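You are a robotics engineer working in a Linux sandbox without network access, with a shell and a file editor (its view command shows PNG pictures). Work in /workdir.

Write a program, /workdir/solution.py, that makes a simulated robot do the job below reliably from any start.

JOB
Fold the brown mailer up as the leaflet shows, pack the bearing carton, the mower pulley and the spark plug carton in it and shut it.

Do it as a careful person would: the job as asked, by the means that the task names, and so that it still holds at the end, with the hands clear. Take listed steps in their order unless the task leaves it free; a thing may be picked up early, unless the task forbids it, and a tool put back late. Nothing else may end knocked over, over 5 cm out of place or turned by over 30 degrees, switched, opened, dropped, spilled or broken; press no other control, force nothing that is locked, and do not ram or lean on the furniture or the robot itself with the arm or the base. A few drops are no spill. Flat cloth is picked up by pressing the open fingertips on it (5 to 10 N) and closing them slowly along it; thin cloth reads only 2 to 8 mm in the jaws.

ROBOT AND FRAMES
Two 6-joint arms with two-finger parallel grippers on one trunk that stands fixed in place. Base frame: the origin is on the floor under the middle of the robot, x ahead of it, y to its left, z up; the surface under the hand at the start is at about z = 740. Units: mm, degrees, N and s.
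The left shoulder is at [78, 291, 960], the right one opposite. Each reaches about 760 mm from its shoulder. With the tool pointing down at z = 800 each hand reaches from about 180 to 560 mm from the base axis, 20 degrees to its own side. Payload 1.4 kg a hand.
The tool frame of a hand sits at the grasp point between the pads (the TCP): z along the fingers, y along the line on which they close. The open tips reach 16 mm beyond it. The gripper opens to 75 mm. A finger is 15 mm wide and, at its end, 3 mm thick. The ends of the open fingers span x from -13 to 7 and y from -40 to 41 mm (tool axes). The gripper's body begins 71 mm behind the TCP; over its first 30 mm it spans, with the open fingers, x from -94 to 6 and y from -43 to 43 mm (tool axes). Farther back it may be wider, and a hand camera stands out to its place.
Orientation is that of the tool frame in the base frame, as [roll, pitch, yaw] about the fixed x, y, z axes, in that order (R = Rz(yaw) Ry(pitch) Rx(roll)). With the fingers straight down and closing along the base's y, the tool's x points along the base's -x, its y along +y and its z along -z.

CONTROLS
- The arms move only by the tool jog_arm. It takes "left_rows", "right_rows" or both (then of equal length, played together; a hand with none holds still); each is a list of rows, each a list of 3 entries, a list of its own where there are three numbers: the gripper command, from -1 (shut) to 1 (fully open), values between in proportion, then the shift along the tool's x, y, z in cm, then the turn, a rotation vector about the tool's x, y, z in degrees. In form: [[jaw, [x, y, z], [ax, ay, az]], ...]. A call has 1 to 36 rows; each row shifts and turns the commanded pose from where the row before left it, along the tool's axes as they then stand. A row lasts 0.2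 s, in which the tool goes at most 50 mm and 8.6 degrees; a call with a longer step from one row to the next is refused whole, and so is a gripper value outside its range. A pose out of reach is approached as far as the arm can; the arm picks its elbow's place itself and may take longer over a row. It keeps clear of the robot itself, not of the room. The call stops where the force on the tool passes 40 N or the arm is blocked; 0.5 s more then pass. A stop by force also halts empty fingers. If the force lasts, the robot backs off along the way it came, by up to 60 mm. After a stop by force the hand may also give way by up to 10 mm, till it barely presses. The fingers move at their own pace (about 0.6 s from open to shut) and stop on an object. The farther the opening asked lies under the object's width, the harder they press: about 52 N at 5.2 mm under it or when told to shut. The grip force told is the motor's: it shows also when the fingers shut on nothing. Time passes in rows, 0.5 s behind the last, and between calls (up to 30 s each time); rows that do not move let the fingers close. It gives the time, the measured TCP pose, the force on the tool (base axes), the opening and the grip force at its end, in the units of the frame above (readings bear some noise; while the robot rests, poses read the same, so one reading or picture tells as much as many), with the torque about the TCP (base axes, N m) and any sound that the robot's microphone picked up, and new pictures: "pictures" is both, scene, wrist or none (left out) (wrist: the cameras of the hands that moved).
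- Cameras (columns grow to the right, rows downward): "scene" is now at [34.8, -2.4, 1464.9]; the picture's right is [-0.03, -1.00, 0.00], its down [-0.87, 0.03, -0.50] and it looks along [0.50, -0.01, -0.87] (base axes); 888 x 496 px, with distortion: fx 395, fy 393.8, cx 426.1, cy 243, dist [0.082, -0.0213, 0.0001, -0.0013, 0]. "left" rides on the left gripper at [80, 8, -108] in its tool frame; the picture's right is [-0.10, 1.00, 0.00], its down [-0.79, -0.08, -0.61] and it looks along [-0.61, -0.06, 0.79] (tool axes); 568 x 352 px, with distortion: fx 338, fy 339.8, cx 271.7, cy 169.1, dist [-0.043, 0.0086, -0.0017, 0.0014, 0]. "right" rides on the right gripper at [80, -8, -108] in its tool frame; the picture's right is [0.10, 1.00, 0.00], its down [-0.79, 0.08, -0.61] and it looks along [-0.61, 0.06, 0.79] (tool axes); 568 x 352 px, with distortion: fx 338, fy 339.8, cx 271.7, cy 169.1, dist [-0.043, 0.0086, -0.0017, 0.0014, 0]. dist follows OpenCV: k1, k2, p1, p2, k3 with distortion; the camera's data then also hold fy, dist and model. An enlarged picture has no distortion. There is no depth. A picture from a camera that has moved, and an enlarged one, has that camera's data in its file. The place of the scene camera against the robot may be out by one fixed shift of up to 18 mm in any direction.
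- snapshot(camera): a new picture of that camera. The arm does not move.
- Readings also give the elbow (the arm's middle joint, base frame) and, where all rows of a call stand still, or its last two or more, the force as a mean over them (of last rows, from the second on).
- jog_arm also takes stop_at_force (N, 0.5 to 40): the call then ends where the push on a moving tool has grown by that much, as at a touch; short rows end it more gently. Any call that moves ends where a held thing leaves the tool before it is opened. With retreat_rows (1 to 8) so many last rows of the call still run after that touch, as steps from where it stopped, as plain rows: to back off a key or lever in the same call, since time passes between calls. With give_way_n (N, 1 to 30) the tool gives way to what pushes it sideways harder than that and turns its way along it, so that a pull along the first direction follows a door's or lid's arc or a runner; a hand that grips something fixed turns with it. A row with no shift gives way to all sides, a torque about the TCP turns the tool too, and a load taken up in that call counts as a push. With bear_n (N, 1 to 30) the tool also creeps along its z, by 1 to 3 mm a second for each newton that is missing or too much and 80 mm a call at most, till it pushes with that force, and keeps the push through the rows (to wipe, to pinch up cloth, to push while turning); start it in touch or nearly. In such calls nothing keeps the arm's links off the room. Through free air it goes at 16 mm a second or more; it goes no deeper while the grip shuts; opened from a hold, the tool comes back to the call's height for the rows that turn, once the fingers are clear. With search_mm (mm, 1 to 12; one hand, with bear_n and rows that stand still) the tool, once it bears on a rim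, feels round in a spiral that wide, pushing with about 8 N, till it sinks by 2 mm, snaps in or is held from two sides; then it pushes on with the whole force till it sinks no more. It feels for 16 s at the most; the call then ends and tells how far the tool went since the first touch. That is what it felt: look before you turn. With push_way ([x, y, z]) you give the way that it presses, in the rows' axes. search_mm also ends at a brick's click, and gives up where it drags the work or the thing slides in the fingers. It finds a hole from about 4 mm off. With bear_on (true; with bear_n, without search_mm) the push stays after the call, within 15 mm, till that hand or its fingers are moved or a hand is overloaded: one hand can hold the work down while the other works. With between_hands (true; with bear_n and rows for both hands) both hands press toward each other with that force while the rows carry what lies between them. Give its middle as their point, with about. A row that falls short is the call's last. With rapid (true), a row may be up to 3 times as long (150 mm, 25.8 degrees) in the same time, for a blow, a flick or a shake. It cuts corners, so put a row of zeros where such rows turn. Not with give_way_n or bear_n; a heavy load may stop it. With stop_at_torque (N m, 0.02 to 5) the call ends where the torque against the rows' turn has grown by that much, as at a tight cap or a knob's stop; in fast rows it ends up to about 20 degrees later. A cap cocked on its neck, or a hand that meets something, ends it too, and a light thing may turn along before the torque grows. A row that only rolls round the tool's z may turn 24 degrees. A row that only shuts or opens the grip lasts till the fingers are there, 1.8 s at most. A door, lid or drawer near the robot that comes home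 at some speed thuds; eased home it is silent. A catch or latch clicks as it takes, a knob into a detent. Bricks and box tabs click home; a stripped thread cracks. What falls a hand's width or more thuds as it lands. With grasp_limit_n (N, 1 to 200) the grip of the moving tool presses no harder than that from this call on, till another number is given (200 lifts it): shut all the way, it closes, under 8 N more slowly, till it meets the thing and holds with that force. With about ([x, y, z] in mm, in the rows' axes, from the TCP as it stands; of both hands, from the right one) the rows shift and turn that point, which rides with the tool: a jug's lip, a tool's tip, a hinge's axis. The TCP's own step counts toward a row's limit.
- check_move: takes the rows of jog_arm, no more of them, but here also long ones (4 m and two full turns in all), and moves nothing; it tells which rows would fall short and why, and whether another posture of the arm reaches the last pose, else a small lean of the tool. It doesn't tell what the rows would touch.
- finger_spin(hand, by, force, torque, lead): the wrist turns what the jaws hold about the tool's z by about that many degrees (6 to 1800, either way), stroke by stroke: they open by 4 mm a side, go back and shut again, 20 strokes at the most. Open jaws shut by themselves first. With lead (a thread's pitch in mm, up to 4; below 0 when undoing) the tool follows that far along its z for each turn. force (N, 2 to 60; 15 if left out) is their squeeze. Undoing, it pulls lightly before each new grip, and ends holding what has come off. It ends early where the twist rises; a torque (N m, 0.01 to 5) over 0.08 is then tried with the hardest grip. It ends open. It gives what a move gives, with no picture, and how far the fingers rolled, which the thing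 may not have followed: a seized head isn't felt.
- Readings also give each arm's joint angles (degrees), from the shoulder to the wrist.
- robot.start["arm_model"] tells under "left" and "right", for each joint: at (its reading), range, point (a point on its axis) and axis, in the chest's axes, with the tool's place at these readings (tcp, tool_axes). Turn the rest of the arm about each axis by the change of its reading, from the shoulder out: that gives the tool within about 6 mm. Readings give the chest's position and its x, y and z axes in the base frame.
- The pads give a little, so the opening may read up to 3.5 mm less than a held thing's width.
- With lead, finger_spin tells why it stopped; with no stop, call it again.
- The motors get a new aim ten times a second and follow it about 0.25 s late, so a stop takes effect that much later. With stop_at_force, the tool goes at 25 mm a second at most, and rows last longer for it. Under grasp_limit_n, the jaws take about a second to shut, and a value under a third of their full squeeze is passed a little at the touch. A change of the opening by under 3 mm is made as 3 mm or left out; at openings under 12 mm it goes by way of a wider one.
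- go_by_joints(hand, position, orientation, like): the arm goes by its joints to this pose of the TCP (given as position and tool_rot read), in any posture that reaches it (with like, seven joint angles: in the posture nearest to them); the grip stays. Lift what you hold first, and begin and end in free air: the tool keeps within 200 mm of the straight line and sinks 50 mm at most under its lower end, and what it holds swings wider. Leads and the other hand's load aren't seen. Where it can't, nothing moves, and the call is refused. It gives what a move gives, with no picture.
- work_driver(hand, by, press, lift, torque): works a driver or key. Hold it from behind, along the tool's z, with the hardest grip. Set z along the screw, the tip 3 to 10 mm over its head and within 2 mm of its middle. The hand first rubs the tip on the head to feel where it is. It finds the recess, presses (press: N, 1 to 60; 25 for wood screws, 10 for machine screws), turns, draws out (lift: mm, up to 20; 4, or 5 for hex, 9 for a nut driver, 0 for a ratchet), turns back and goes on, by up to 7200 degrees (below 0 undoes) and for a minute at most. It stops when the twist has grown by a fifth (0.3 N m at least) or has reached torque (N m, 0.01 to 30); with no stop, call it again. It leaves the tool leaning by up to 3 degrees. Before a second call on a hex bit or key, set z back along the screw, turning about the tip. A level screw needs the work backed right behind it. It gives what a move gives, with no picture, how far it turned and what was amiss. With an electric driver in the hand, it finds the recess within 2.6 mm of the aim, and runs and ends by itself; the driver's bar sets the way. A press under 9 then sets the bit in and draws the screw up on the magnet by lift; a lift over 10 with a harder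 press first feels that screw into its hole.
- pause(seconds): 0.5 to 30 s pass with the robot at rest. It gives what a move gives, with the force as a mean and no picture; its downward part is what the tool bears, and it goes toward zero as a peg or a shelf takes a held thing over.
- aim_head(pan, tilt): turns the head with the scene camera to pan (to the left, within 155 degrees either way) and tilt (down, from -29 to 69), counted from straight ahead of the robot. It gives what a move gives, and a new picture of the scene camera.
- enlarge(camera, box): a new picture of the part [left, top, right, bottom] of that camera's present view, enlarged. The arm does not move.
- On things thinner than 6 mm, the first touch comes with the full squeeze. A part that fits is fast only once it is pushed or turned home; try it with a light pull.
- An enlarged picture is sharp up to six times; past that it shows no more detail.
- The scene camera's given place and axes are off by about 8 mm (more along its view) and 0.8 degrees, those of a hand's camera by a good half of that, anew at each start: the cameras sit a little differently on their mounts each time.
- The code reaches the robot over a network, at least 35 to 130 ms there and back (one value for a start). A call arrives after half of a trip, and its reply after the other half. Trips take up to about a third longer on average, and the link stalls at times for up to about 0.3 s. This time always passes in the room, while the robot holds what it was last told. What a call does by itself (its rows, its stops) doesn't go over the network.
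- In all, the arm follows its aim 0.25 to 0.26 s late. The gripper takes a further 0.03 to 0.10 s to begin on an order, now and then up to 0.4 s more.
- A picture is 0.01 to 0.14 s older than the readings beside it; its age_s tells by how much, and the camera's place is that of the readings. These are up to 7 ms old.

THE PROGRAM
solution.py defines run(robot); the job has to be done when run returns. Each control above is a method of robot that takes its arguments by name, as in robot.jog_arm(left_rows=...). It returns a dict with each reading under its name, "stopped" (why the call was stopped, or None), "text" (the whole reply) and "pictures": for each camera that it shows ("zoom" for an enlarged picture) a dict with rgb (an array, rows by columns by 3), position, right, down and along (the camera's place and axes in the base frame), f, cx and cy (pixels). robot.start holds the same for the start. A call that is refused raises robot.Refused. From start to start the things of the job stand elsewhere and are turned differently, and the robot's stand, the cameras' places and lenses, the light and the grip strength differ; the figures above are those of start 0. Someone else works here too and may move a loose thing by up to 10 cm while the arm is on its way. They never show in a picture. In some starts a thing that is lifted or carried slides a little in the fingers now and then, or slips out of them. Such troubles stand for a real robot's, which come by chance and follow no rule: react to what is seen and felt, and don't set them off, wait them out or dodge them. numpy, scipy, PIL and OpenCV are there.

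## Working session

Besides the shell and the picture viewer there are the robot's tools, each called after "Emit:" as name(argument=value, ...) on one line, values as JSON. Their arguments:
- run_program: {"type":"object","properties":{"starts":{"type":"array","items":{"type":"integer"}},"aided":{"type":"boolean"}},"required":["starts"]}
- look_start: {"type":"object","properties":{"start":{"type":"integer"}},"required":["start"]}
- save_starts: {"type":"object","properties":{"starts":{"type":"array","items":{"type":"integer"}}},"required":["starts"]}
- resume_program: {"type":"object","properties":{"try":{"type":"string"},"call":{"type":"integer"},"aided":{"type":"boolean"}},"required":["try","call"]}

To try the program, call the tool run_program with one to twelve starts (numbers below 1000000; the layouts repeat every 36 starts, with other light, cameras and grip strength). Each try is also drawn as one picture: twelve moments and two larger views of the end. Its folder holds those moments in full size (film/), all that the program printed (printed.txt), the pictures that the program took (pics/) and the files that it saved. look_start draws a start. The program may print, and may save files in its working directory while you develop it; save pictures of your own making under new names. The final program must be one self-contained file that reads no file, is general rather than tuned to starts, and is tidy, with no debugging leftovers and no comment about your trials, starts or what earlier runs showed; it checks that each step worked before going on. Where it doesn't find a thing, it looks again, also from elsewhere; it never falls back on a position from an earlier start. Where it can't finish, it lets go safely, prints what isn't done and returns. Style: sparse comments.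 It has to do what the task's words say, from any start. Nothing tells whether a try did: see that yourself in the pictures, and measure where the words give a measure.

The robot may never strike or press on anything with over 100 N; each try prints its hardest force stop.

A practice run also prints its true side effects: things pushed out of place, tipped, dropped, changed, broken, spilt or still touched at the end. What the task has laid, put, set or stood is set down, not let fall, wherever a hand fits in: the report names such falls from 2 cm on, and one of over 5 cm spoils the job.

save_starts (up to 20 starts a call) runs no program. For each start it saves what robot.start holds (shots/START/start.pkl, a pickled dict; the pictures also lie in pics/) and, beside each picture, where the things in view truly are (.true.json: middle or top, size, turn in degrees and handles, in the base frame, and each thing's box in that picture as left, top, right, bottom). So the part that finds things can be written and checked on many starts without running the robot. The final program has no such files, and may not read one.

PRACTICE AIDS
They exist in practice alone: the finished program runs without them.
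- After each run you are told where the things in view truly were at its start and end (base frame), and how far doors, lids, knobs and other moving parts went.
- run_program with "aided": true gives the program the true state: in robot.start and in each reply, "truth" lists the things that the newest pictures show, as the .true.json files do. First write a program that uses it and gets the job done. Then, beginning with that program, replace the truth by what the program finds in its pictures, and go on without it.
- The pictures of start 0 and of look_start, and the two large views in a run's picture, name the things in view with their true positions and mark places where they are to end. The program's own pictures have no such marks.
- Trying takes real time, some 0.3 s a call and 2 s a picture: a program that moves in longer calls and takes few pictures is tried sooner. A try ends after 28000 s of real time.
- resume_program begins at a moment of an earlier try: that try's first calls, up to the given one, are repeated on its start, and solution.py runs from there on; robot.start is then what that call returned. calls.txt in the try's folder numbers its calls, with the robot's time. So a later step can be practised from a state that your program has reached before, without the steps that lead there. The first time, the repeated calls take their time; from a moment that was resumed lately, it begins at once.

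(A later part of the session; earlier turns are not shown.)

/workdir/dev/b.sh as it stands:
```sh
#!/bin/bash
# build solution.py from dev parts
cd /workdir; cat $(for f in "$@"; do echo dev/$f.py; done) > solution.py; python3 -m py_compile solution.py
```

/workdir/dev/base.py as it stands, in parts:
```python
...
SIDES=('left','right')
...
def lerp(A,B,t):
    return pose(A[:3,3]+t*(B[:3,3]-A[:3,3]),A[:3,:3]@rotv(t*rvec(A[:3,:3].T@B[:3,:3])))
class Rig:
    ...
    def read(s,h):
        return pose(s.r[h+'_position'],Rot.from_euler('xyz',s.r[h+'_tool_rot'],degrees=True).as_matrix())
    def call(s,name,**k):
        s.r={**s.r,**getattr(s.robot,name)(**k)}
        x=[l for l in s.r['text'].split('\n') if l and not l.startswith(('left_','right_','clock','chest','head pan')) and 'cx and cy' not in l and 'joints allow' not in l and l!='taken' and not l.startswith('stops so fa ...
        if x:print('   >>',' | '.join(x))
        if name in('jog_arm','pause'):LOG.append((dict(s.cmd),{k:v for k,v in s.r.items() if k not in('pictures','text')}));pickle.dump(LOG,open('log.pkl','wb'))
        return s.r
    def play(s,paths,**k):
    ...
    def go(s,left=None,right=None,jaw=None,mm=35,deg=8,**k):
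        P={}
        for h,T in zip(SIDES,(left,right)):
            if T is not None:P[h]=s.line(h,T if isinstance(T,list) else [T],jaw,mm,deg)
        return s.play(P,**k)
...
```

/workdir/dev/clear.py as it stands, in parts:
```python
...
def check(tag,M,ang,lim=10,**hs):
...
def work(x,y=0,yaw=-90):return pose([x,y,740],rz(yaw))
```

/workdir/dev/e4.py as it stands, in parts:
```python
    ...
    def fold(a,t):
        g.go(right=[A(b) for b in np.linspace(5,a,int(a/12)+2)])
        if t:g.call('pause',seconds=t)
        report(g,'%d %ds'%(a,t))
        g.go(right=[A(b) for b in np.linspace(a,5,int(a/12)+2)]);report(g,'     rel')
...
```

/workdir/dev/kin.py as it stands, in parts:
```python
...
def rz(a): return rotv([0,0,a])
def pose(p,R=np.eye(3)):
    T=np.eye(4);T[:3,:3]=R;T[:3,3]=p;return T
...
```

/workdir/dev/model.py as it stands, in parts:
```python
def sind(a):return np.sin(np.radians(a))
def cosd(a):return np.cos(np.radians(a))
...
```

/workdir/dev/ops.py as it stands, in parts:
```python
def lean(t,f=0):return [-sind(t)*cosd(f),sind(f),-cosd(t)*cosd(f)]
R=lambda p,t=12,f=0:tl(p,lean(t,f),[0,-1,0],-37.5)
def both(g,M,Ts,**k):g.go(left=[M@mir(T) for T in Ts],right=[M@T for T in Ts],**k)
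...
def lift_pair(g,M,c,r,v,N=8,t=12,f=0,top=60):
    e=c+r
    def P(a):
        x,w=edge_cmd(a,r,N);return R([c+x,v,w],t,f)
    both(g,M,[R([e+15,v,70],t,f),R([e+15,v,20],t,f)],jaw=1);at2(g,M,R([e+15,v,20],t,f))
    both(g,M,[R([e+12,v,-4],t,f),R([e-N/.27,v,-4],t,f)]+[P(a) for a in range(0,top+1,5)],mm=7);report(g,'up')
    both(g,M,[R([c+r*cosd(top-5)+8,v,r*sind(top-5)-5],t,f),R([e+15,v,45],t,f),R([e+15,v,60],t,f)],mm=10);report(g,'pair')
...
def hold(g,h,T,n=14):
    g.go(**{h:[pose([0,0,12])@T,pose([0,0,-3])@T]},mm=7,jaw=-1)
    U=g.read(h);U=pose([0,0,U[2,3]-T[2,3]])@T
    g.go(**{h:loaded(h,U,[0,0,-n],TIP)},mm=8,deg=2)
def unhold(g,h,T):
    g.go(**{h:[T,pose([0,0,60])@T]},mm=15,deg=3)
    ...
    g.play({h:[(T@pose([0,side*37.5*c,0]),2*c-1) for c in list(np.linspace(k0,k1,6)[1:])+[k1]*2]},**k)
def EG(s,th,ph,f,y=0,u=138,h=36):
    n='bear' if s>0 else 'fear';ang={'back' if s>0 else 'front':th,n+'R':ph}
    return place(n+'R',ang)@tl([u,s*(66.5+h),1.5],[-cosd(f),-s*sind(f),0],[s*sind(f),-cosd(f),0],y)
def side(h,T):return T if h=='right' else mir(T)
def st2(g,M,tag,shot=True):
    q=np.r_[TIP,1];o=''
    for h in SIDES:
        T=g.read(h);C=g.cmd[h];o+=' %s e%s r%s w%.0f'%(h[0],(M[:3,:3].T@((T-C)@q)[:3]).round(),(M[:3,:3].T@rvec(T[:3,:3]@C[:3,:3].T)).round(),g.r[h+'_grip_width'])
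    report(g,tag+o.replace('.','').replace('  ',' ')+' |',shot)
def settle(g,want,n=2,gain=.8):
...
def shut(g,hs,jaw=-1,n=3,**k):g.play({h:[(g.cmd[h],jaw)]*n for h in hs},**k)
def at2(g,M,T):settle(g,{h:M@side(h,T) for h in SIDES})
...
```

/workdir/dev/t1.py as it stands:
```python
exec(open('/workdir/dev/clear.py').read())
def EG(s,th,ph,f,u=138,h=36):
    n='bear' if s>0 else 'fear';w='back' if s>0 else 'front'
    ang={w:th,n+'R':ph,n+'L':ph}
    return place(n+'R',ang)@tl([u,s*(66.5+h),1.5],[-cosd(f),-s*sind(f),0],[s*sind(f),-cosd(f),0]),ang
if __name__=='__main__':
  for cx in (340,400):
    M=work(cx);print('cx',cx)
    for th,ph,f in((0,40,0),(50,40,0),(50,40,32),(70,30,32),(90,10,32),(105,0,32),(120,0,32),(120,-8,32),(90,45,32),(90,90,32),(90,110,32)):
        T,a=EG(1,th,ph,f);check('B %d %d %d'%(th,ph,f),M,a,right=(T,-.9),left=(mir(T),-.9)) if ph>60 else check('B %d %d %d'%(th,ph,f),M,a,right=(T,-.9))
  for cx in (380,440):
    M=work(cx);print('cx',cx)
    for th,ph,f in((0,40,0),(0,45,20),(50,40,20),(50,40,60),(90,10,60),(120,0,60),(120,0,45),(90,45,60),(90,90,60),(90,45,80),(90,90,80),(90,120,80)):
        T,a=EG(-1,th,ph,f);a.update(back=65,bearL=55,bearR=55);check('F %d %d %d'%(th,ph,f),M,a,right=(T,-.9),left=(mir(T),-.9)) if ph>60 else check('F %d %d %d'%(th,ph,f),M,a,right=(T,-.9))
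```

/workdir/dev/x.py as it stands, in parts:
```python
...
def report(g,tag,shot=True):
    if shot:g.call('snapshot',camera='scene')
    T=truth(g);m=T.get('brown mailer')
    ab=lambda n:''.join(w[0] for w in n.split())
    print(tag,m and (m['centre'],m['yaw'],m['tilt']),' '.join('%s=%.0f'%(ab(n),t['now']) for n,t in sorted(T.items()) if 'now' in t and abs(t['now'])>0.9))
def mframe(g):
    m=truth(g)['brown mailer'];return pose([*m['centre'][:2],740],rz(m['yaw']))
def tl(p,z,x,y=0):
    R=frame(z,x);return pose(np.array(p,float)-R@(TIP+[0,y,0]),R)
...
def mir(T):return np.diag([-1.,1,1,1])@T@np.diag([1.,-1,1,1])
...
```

```bash
cd /workdir/dev
cat > t2.py <<'E'
exec(open('/workdir/dev/t1.py').read().split("if __name")[0])
np.set_printoptions(precision=0,suppress=True,linewidth=200)
HP=lambda u,v:mir(tl([u,v,3],[-sind(30)*cosd(15),sind(15),-cosd(30)*cosd(15)],[0,-1,0]))
for cx in (410,):
  M=work(cx);print(cx)
  for ph,f in((30,25),(30,38),(60,38),(90,38),(120,38),(145,38),(145,30)):
    T,a=EG(1,90,ph,f,139,38);a['bearL']=85;check('B %d %d'%(ph,f),M,a,right=(T,-.9),left=(HP(190,0),-1))
for cx in (380,420):
  M=work(cx);print(cx)
  for f in (90,102):
   for ph in (15,40,65,90,115,145):
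    T,a=EG(-1,90,ph,f,139,38);a.update(back=90,bearL=85,bearR=85,fearL=0);check('F %d %d'%(ph,f),M,a,15,right=(T,-.9),left=(mir(EG(-1,90,10,55)[0]),-.9))
E
python3 t2.py | sed 's/f[+-]\/[bf]ear[LR] -*[012],* *//g; s/f[+-]\/table [0-9],* *//g'
```

```text
410
B 30 25 R m39 cam/table 1 | L m53 | arms 325
B 30 38 R m47 f-/wingR 8, body/wingR 1 | L m53 | arms 319
B 60 38 R m35 | L m53 | arms 289
B 90 38 R m41 | L m53 | arms 251
B 120 38 R m39 | L m53 | arms 193
B 145 38 R m14 body/lid -1, body/tuck 9 | L m53 | arms 128
B 145 30 R m6 body/lid -1 | L m53 | arms 126
380
F 15 90 R m20 | L m35 f-/fearL 5 | arms 167
F 40 90 R m44 | L m35 f-/fearL 5 | arms 182
F 65 90 R m48 f+/wingR 12, body/wingR -1 | L m35 f-/fearL 5 | arms 206
F 90 90 R m45 f+/lid 6, f+/wingR 6, f-/lid 11, 5, f-/wingR 6, body/lid 2, body/wingR 2, wrist/lid 12, wrist/tuck 5, wrist/wingR 15 | L m35 f-/fearL 5 | arms 189
F 115 90 R m43 f-/lid 12, body/lid -1, body/wingR 3, wrist/tuck 12 | L m35 f-/fearL 5 | arms 161
F 145 90 R m43 f+/front 6, | L m35 f-/fearL 5 | arms 107
F 15 102 R m12 | L m35 f-/fearL 5 | arms 143
F 40 102 R m38 | L m35 f-/fearL 5 | arms 166
F 65 102 R m57 body/wingR 12 | L m35 f-/fearL 5 | arms 195
F 90 102 R m60 | L m35 f-/fearL 5 | arms 188
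F 115 102 R m61 f+/front 13, body/lid 13, body/wingR 12 | L m35 f-/fearL 5 | arms 160
F 145 102 R m61 f+/front 3, f-/front 13, | L m35 f-/fearL 5 | arms 121
420
F 15 90 R m22 | L m35 f-/fearL 5 | arms 167
F 40 90 R m47 | L m35 f-/fearL 5 | arms 182
F 65 90 R m43 f+/wingR 12, body/wingR -1 | L m35 f-/fearL 5 | arms 206
F 90 90 R m40 f+/lid 6, f+/wingR 6, f-/lid 11, 5, f-/wingR 6, body/lid 2, body/wingR 2, wrist/lid 12, wrist/tuck 5, wrist/wingR 15 | L m35 f-/fearL 5 | arms 189
F 115 90 R m38 f-/lid 12, body/lid -1, body/wingR 3, wrist/tuck 12 | L m35 f-/fearL 5 | arms 161
F 145 90 R m39 f+/front 6, | L m35 f-/fearL 5 | arms 107
F 15 102 R m16 | L m35 f-/fearL 5 | arms 143
F 40 102 R m41 | L m35 f-/fearL 5 | arms 166
F 65 102 R m54 body/wingR 12 | L m35 f-/fearL 5 | arms 195
F 90 102 R m56 | L m35 f-/fearL 5 | arms 188
F 115 102 R m57 f+/front 13, body/lid 13, body/wingR 12 | L m35 f-/fearL 5 | arms 160
F 145 102 R m57 f+/front 3, f-/front 13, | L m35 f-/fearL 5 | arms 121
```

```bash
cd /workdir/dev; sed -i 's/def EG(s,th,ph,f,y=0,u=138,h=36):/def EG(s,th,ph,f,y=0,u=139,h=38):/' ops.py; cat > e7.py <<'E'
def up(z):return pose([0,0,z])
def regrip(g,h,Ts):
    shut(g,[h],-.7);g.go(**{h:Ts});shut(g,[h],n=4)
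def carry(g,M,W,T):
    g.go(**{h:[lerp(M,W,t)@side(h,T) for t in np.linspace(0,1,12)] for h in SIDES},mm=15);st2(g,W,'moved');return W
def wall_up(g,s):
    f1,f2,f3,t1,p3,pm,x1,x2=(0,26,40,42,55,137,410,430) if s>0 else (10,55,102,38,35,142,345,400)
    M=mframe(g)
    lift_pair(g,M,105,62.5,s*93);M=mframe(g)
    v=s*104
    both(g,M,[R([190,v,30],40)],jaw=1)
    both(g,M,[R([185,v,5],40),R([152,v,5],40),EG(s,0,40,f1,-37.5)],mm=8)
    P=[(EG(s,0,40,f1,-37.5*c),2*c-1) for c in (.85,.7,.55,.4,.25,.15)]+[(EG(s,0,40,f1),-.7)]
    g.play({h:[(M@side(h,T),j) for T,j in P] for h in SIDES});at2(g,M,EG(s,0,40,f1))
    shut(g,SIDES,n=4);st2(g,M,'pinch')
    both(g,M,[EG(s,a,40,f1) for a in np.linspace(5,t1,9)])
    for h in SIDES:regrip(g,h,[M@side(h,EG(s,t1,40,f)) for f in np.linspace(f1,f2,9)])
    st2(g,M,'regrip')
    W=lambda a:up(np.interp(a,[45,70,105,130,150],[0,14,14,0,-6]))@EG(s,a,np.interp(a,[45,70,90,100,140],[40,22,2,-4,-10]),f2)
    both(g,M,[W(a) for a in np.arange(t1+5,85,5)]+[W(85)])
    M=carry(g,M,pose([x1,0,740],rz(-90)),W(85))
    both(g,M,[W(a) for a in np.linspace(90,152,14)],pictures='both');st2(g,M,'top')
    g.call('pause',seconds=30)
    both(g,M,[W(a) for a in np.linspace(148,90,13)]);st2(g,M,'90')
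    M=carry(g,M,pose([x2,0,740],rz(-90)),W(90))
    both(g,M,[up(14*(s>0))@EG(s,90,a,f2) for a in np.linspace(5,p3,8)])
    for h in SIDES:regrip(g,h,[M@side(h,up(14*(s>0))@EG(s,90,p3,f)) for f in np.linspace(f2,f3,9)])
    both(g,M,[EG(s,91,p3,f3)],mm=8);st2(g,M,'regrip')
    for h in ('right','left'):
        E=lambda a:M@side(h,EG(s,91,a,f3))
        g.go(**{h:[E(a) for a in np.linspace(p3,pm,18)]},pictures='both');st2(g,M,'ear')
        g.call('pause',seconds=30)
        g.go(**{h:[E(a) for a in np.linspace(pm,84,10)]});shut(g,[h],-.3)
        g.go(**{h:[E(84)@pose([0,0,-55]),up(50)@E(84)@pose([0,0,-55])]},mm=15);st2(g,M,'free')
        H=lambda w:M@side(h,tl([190,0,w],lean(30,15),[0,-1,0]))
        if h=='right':g.go(right=[H(120),H(25)],jaw=-1);settle(g,{h:H(25)});hold(g,h,H(3),10)
    unhold(g,'right',M@tl([190,0,3],lean(30,15),[0,-1,0]))
    both(g,M,[R([240,-20,130],25,15)],jaw=1,pictures='both');at2(g,M,R([240,-20,130],25,15));report(g,'end')
def run(robot):
    g=Rig(robot)
    wall_up(g,1);wall_up(g,-1)
E
./b.sh kin model base x ops e7
```

```text
(no output)
```

Emit:
run_program(starts=[7], aided=true)

```text
start 7: the program ran to its end; ended at 380 s after 126 calls; force stops 0; side effects: none; picture: runs/032_start7/film.png
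truly, at the start (base frame, mm): brown mailer middle [367.0, -46.0, 741.0], turned -90.0 degrees; bearing carton middle [418.0, 270.0, 748.0], turned 34.0 degrees; brown mailer inside top [371.0, -46.0, 743.0], turned -90.0 degrees; mower pulley middle [452.0, -342.0, 748.0], turned -23.0 degrees; spark plug carton middle [492.0, 403.0, 749.0], turned -170.0 degrees; brown mailer left inner wall middle [368.0, 169.0, 741.0], turned to 0.0 degrees (shut 90.0, open 0.0); brown mailer right front ear middle [268.0, -180.0, 741.0], turned to -0.0 degrees (shut 90.0, open 0.0); brown mailer right outer wall middle [367.0, -188.0, 741.0], turned to 0.0 degrees (shut 90.0, open 0.0); brown mailer front wall middle [268.0, -45.0, 741.0], turned to 0.0 degrees (shut 90.0, open 0.0); brown mailer left wall top middle [368.0, 133.0, 741.0], turned to 0.0 degrees (shut 90.0, open 0.0); brown mailer right wall top middle [366.0, -225.0, 741.0], turned to 0.0 degrees (shut 90.0, open 0.0); brown mailer left outer wall middle [368.0, 96.0, 741.0], turned to 0.0 degrees (shut 90.0, open 0.0); brown mailer left front ear middle [269.0, 90.0, 741.0], turned to -0.0 degrees (shut 90.0, open 0.0); brown mailer right inner wall middle [366.0, -261.0, 741.0], turned to 0.0 degrees (shut 90.0, open 0.0); brown mailer right back ear middle [465.0, -181.0, 741.0], turned to 0.0 degrees (shut 90.0, open 0.0); brown mailer back wall middle [467.0, -46.0, 741.0], turned to -0.0 degrees (shut 90.0, open 0.0)
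truly, at the end (base frame, mm): brown mailer middle [403.0, -3.0, 742.0], turned -93.0 degrees; bearing carton middle [427.0, 297.0, 748.0], turned 34.0 degrees; brown mailer inside top [407.0, -4.0, 743.0], turned -93.0 degrees; mower pulley middle [452.0, -342.0, 748.0], turned -23.0 degrees; spark plug carton middle [492.0, 403.0, 749.0], turned -170.0 degrees; brown mailer right inner wall middle [390.0, -218.0, 742.0], turned to 0.2 degrees (shut 90.0, open 0.0); brown mailer right front ear middle [357.0, -111.0, 776.0], turned to 80.8 degrees (shut 90.0, open 0.0); brown mailer left front ear middle [370.0, 108.0, 776.0], turned to 82.4 degrees (shut 90.0, open 0.0); brown mailer left inner wall middle [416.0, 211.0, 744.0], turned to 0.8 degrees (shut 90.0, open 0.0); brown mailer right wall top middle [393.0, -182.0, 742.0], turned to -0.2 degrees (shut 90.0, open 0.0); brown mailer right lid wing middle [517.0, -132.0, 863.0], turned to -10.0 degrees (shut 90.0, open 0.0); brown mailer left wall top middle [414.0, 175.0, 742.0], turned to 1.2 degrees (shut 90.0, open 0.0); brown mailer right back ear middle [448.0, -116.0, 783.0], turned to 81.6 degrees (shut 90.0, open 0.0); brown mailer right outer wall middle [395.0, -145.0, 742.0], turned to 0.0 degrees (shut 90.0, open 0.0); brown mailer left outer wall middle [412.0, 138.0, 742.0], turned to 0.7 degrees (shut 90.0, open 0.0); brown mailer left back ear middle [461.0, 104.0, 782.0], turned to 78.2 degrees (shut 90.0, open 0.0)
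truly, parts that move: brown mailer left inner wall turns from 90 (shut) to 0 (open) degrees: 0 at the start, 0 to 1.7 on the way, 0.8 at the end; brown mailer right front ear turns from 90 (shut) to 0 (open) degrees: -0 at the start, -11.6 to 139.5 on the way, 80.8 at the end; brown mailer right outer wall turns from 90 (shut) to 0 (open) degrees: 0 at the start, -10.4 to 5.4 on the way, 0 at the end; brown mailer front wall turns from 90 (shut) to 0 (open) degrees: 0 at the start, -0.2 to 141.6 on the way, 84.8 at the end; brown mailer left wall top turns from 90 (shut) to 0 (open) degrees: 0 at the start, 0 to 2.9 on the way, 1.2 at the end; brown mailer right wall top turns from 90 (shut) to 0 (open) degrees: 0 at the start, -0.2 to 3.6 on the way, -0.2 at the end; brown mailer left outer wall turns from 90 (shut) to 0 (open) degrees: 0 at the start, -0.2 to 5.1 on the way, 0.7 at the end; brown mailer left front ear turns from 90 (shut) to 0 (open) degrees: -0 at the start, -6.4 to 138.3 on the way, 82.4 at the end
=1 rlw=-10 row=4 rwt=1
ear l e[-2 3 1] r[ 1 1 -0] w2 r e[ 0 -3 6] r[-2 2 -0] w2 | ([433.0, 3.0, 752.0], -93.0, 5) bw=90 lbe=58 llw=1 l=-3 rbe=138 rlw=-10 row=4 rwt=1
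free l e[-3 -2 -3] r[-1 -0 1] w2 r e[ 0 -1 0] r[-0 1 0] w26 | ([430.0, 0.0, 749.0], -90.0, 4) bw=88 lbe=57 lfe=1 llw=1 rbe=82 rlw=-10 row=4 rwt=1
ear l e[-10 -12 -7] r[-4 3 -2] w2 r e[-15 26 26] r[5 5 0] w0 | ([422.0, -1.0, 750.0], -88.0, 1) bw=86 lbe=132 lfe=1 llw=1 low=4 lwt=2 l=-1 rbe=82 rfe=1 riw=6 row=-10 rwt=4
free l e[-1 0 -3] r[-0 -0 -0] w26 r e[-15 26 26] r[5 5 0] w0 | ([425.0, 0.0, 744.0], -89.0, 1) lbe=79 lfe=1 llw=1 low=3 lwt=1 l=-1 rbe=82 rfe=1 row=1
end ([425.0, 0.0, 744.0], -89.0, 1) lbe=79 lfe=1 liw=1 llw=1 low=3 lwt=1 rbe=82 rlw=-10 row=1
up ([417.0, -5.0, 741.0], -90.0, 0) lbe=79 lfe=44 liw=2 low=5 lwt=2 rbe=82 rfe=46
pair ([420.0, -22.0, 741.0], -88.0, 0) lbe=79 lfe=19 liw=1 lwt=1 rbe=82 rfe=20
pinch l e[-1 2 -0] r[-1 0 2] w2 r e[-3 1 4] r[1 1 0] w3 | ([425.0, -23.0, 744.0], -91.0, 1) fw=1 lbe=78 lfe=41 liw=1 lwt=1 rbe=82 rfe=38
regrip l e[1 1 3] r[ 1 -1 -0] w2 r e[-2 5 4] r[2 1 2] w2 | ([434.0, -26.0, 744.0], -93.0, 2) fw=34 lbe=78 lfe=37 liw=1 rbe=82 rfe=39
moved l e[4 8 8] r[ 1 -2 0] w2 r e[-5 10 5] r[5 1 2] w2 | ([359.0, 4.0, 753.0], -88.0, 5) fw=83 lbe=78 lfe=11 low=3 lwt=2 rbe=82 rfe=2
top l e[ 8 9 35] r[-3 -3 4] w3 r e[-1 8 16] r[7 5 3] w3 | ([348.0, 6.0, 745.0], -82.0, 3) fw=142 lbe=78 lfe=-6 lwt=1 rbe=82 rfe=-12
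90 l e[ 6 -8 10] r[-4 -4 1] w2 r e[-4 4 5] r[2 2 1] w2 | ([343.0, 7.0, 753.0], -84.0, 4) fw=93 lbe=78 lfe=8 low=2 lwt=3 rbe=82 rfe=-7
moved l e[ 7 -7 10] r[-2 -3 1] w2 r e[-2 9 6] r[3 1 1] w2 | ([403.0, 7.0, 754.0], -82.0, 5) bw=67 fw=91 lbe=78 lfe=10 low=2 lwt=2 rbe=82 rfe=-9
regrip l e[-2 -0 2] r[ 0 -0 -0] w2 r e[-0 -1 1] r[ 0 0 -0] w2 | ([406.0, 0.0, 749.0], -91.0, 3) fw=88 lbe=78 lfe=35 low=3 lwt=1 rbe=82 rfe=30
ear l e[7 5 4] r[ 2 -1 -1] w2 r e[-2 4 -3] r[ 2 -1 -1] w3 | ([403.0, -15.0, 748.0], -95.0, 3) bw=68 fw=86 lbe=78 lfe=32 low=2 lwt=1 rbe=82 rfe=140
free l e[3 0 4] r[ 0 -0 -0] w2 r e[ 2 1 -2] r[ 0 -1 0] w26 | ([404.0, -7.0, 748.0], -92.0, 3) fw=87 lbe=78 lfe=34 low=2 lwt=1 rbe=82 rfe=81 rlw=-10
ear l e[-12  1  8] r[-0 1 1] w2 r e[-18 21 22] r[4 6 0] w0 | ([404.0, -3.0, 746.0], -94.0, 2) fw=90 lbe=78 lfe=138 lwt=1 rbe=82 rfe=81 row=2
free l e[-3 -0 -2] r[-0 -0 -0] w26 r e[-18 21 22] r[5 6 0] w0 | ([403.0, -3.0, 742.0], -93.0, 0) fw=85 lbe=78 lfe=82 rbe=82 rfe=81 rlw=-10
end ([403.0, -3.0, 742.0], -93.0, 0) lbe=78 lfe=82 lwt=1 rbe=82 rfe=81 rlw=-10
```

```bash
cd /workdir
head -9 runs/032_start7/printed.txt; ls runs/032_start7/pics | grep scene.png | tr '\n' ' '
```

```text
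up ([361.0, -47.0, 742.0], -91.0, 0) lbe=38 rbe=44
pair ([360.0, -48.0, 742.0], -91.0, 0) lbe=16 rbe=18
pinch l e[ 4 0 10] r[-1 -2 1] w2 r e[-0 -1 -3] r[3 0 3] w2 | ([359.0, -62.0, 748.0], -91.0, 3) lbe=43 llw=1 low=2 rbe=38
regrip l e[ 2 -1 4] r[-2 -2 2] w2 r e[-0 0 4] r[-1 1 -1] w2 | ([356.0, -46.0, 745.0], -99.0, 3) bw=34 lbe=46 llw=1 rbe=38
moved l e[ 6 -14  8] r[-6 -4 0] w2 r e[1 5 9] r[2 2 0] w2 | ([401.0, -17.0, 759.0], -86.0, 7) bw=78 lbe=3 llw=1 rbe=14 rlw=-8 row=5
top l e[ 1 -5 5] r[-6 -4 0] w4 r e[-5 6 33] r[5 4 3] w3 | ([410.0, -17.0, 747.0], -81.0, 5) bw=141 lbe=-9 llw=1 low=1 rbe=-5 rfe=1 riw=1 rlw=-22 rwt=1
90 l e[ 4 -11  2] r[-4 -3 0] w2 r e[-1 11 8] r[5 1 1] w2 | ([407.0, -20.0, 756.0], -84.0, 5) bw=88 lbe=-4 llw=1 rbe=10 riw=1 rlw=-15 row=2 rwt=1
moved l e[ 3 -13  2] r[-5 -3 1] w2 r e[-0 8 8] r[4 1 1] w2 | ([425.0, -19.0, 756.0], -84.0, 5) bw=87 lbe=-4 llw=1 rbe=10 riw=1 rlw=-16 row=2 rwt=1
regrip l e[ 0 -1 -1] r[-0 -0 -1] w2 r e[-2 2 8] r[0 1 0] w2 | ([428.0, -1.0, 750.0], -92.0, 5) lbe=57 lfe=1 llw=1 rbe=57 riw=1 rlw=-10 row=4 rwt=1
000_scene.png 005_scene.png 007_scene.png 014_scene.png 024_scene.png 028_scene.png 029_scene.png 030_scene.png 034_scene.png 036_scene.png 047_scene.png 048_scene.png 049_scene.png 055_scene.png 062_scene.png 063_scene.png 069_scene.png 071_scene.png 074_scene.png 078_scene.png 080_scene.png 088_scene.png 097_scene.png 100_scene.png 101_scene.png 102_scene.png 106_scene.png 108_scene.png 117_scene.png 118_scene.png 119_scene.png 125_scene.png 130_scene.png 131_scene.png 137_scene.png 139_scene.png 142_scene.png 
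```

View /workdir/runs/032_start7/film.png

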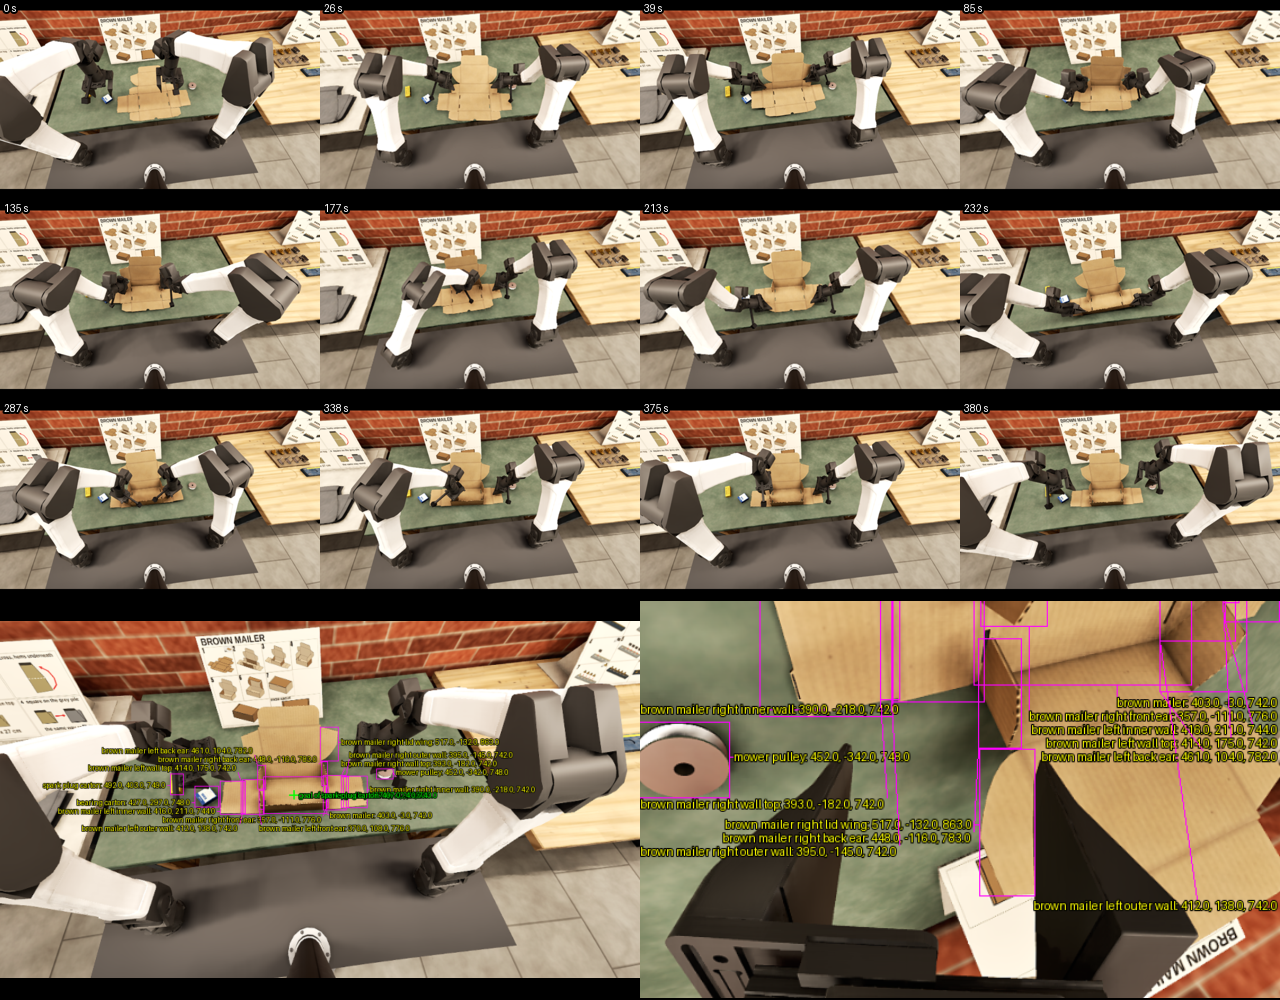

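```bash
cd /workdir; ls dev runs | head -100
```

```text
dev:
b.sh
base.py
clear.py
e1.py
e2.py
e3.py
e4.py
e5.py
e6.py
e7.py
e8.py
e9.py
kin.py
model.py
mont.py
ops.py
t1.py
t2.py
t3.py
t_cm.py
t_cm2.py
t_rect.py
x.py

runs:
002_start0
003_start0
004_start0
005_start0
006_start0
007_start0
008_start0
009_start0
010_start0
011_start0
012_start0
013_start0
014_start0
015_start0
016_start0
017_start0
018_start0
019_start0
020_start7
021_start7
022_start7
023_start7
024_start7
025_start7
026_start7
027_start7
028_start7
029_start7
030_start7
031_start7
032_start7
```

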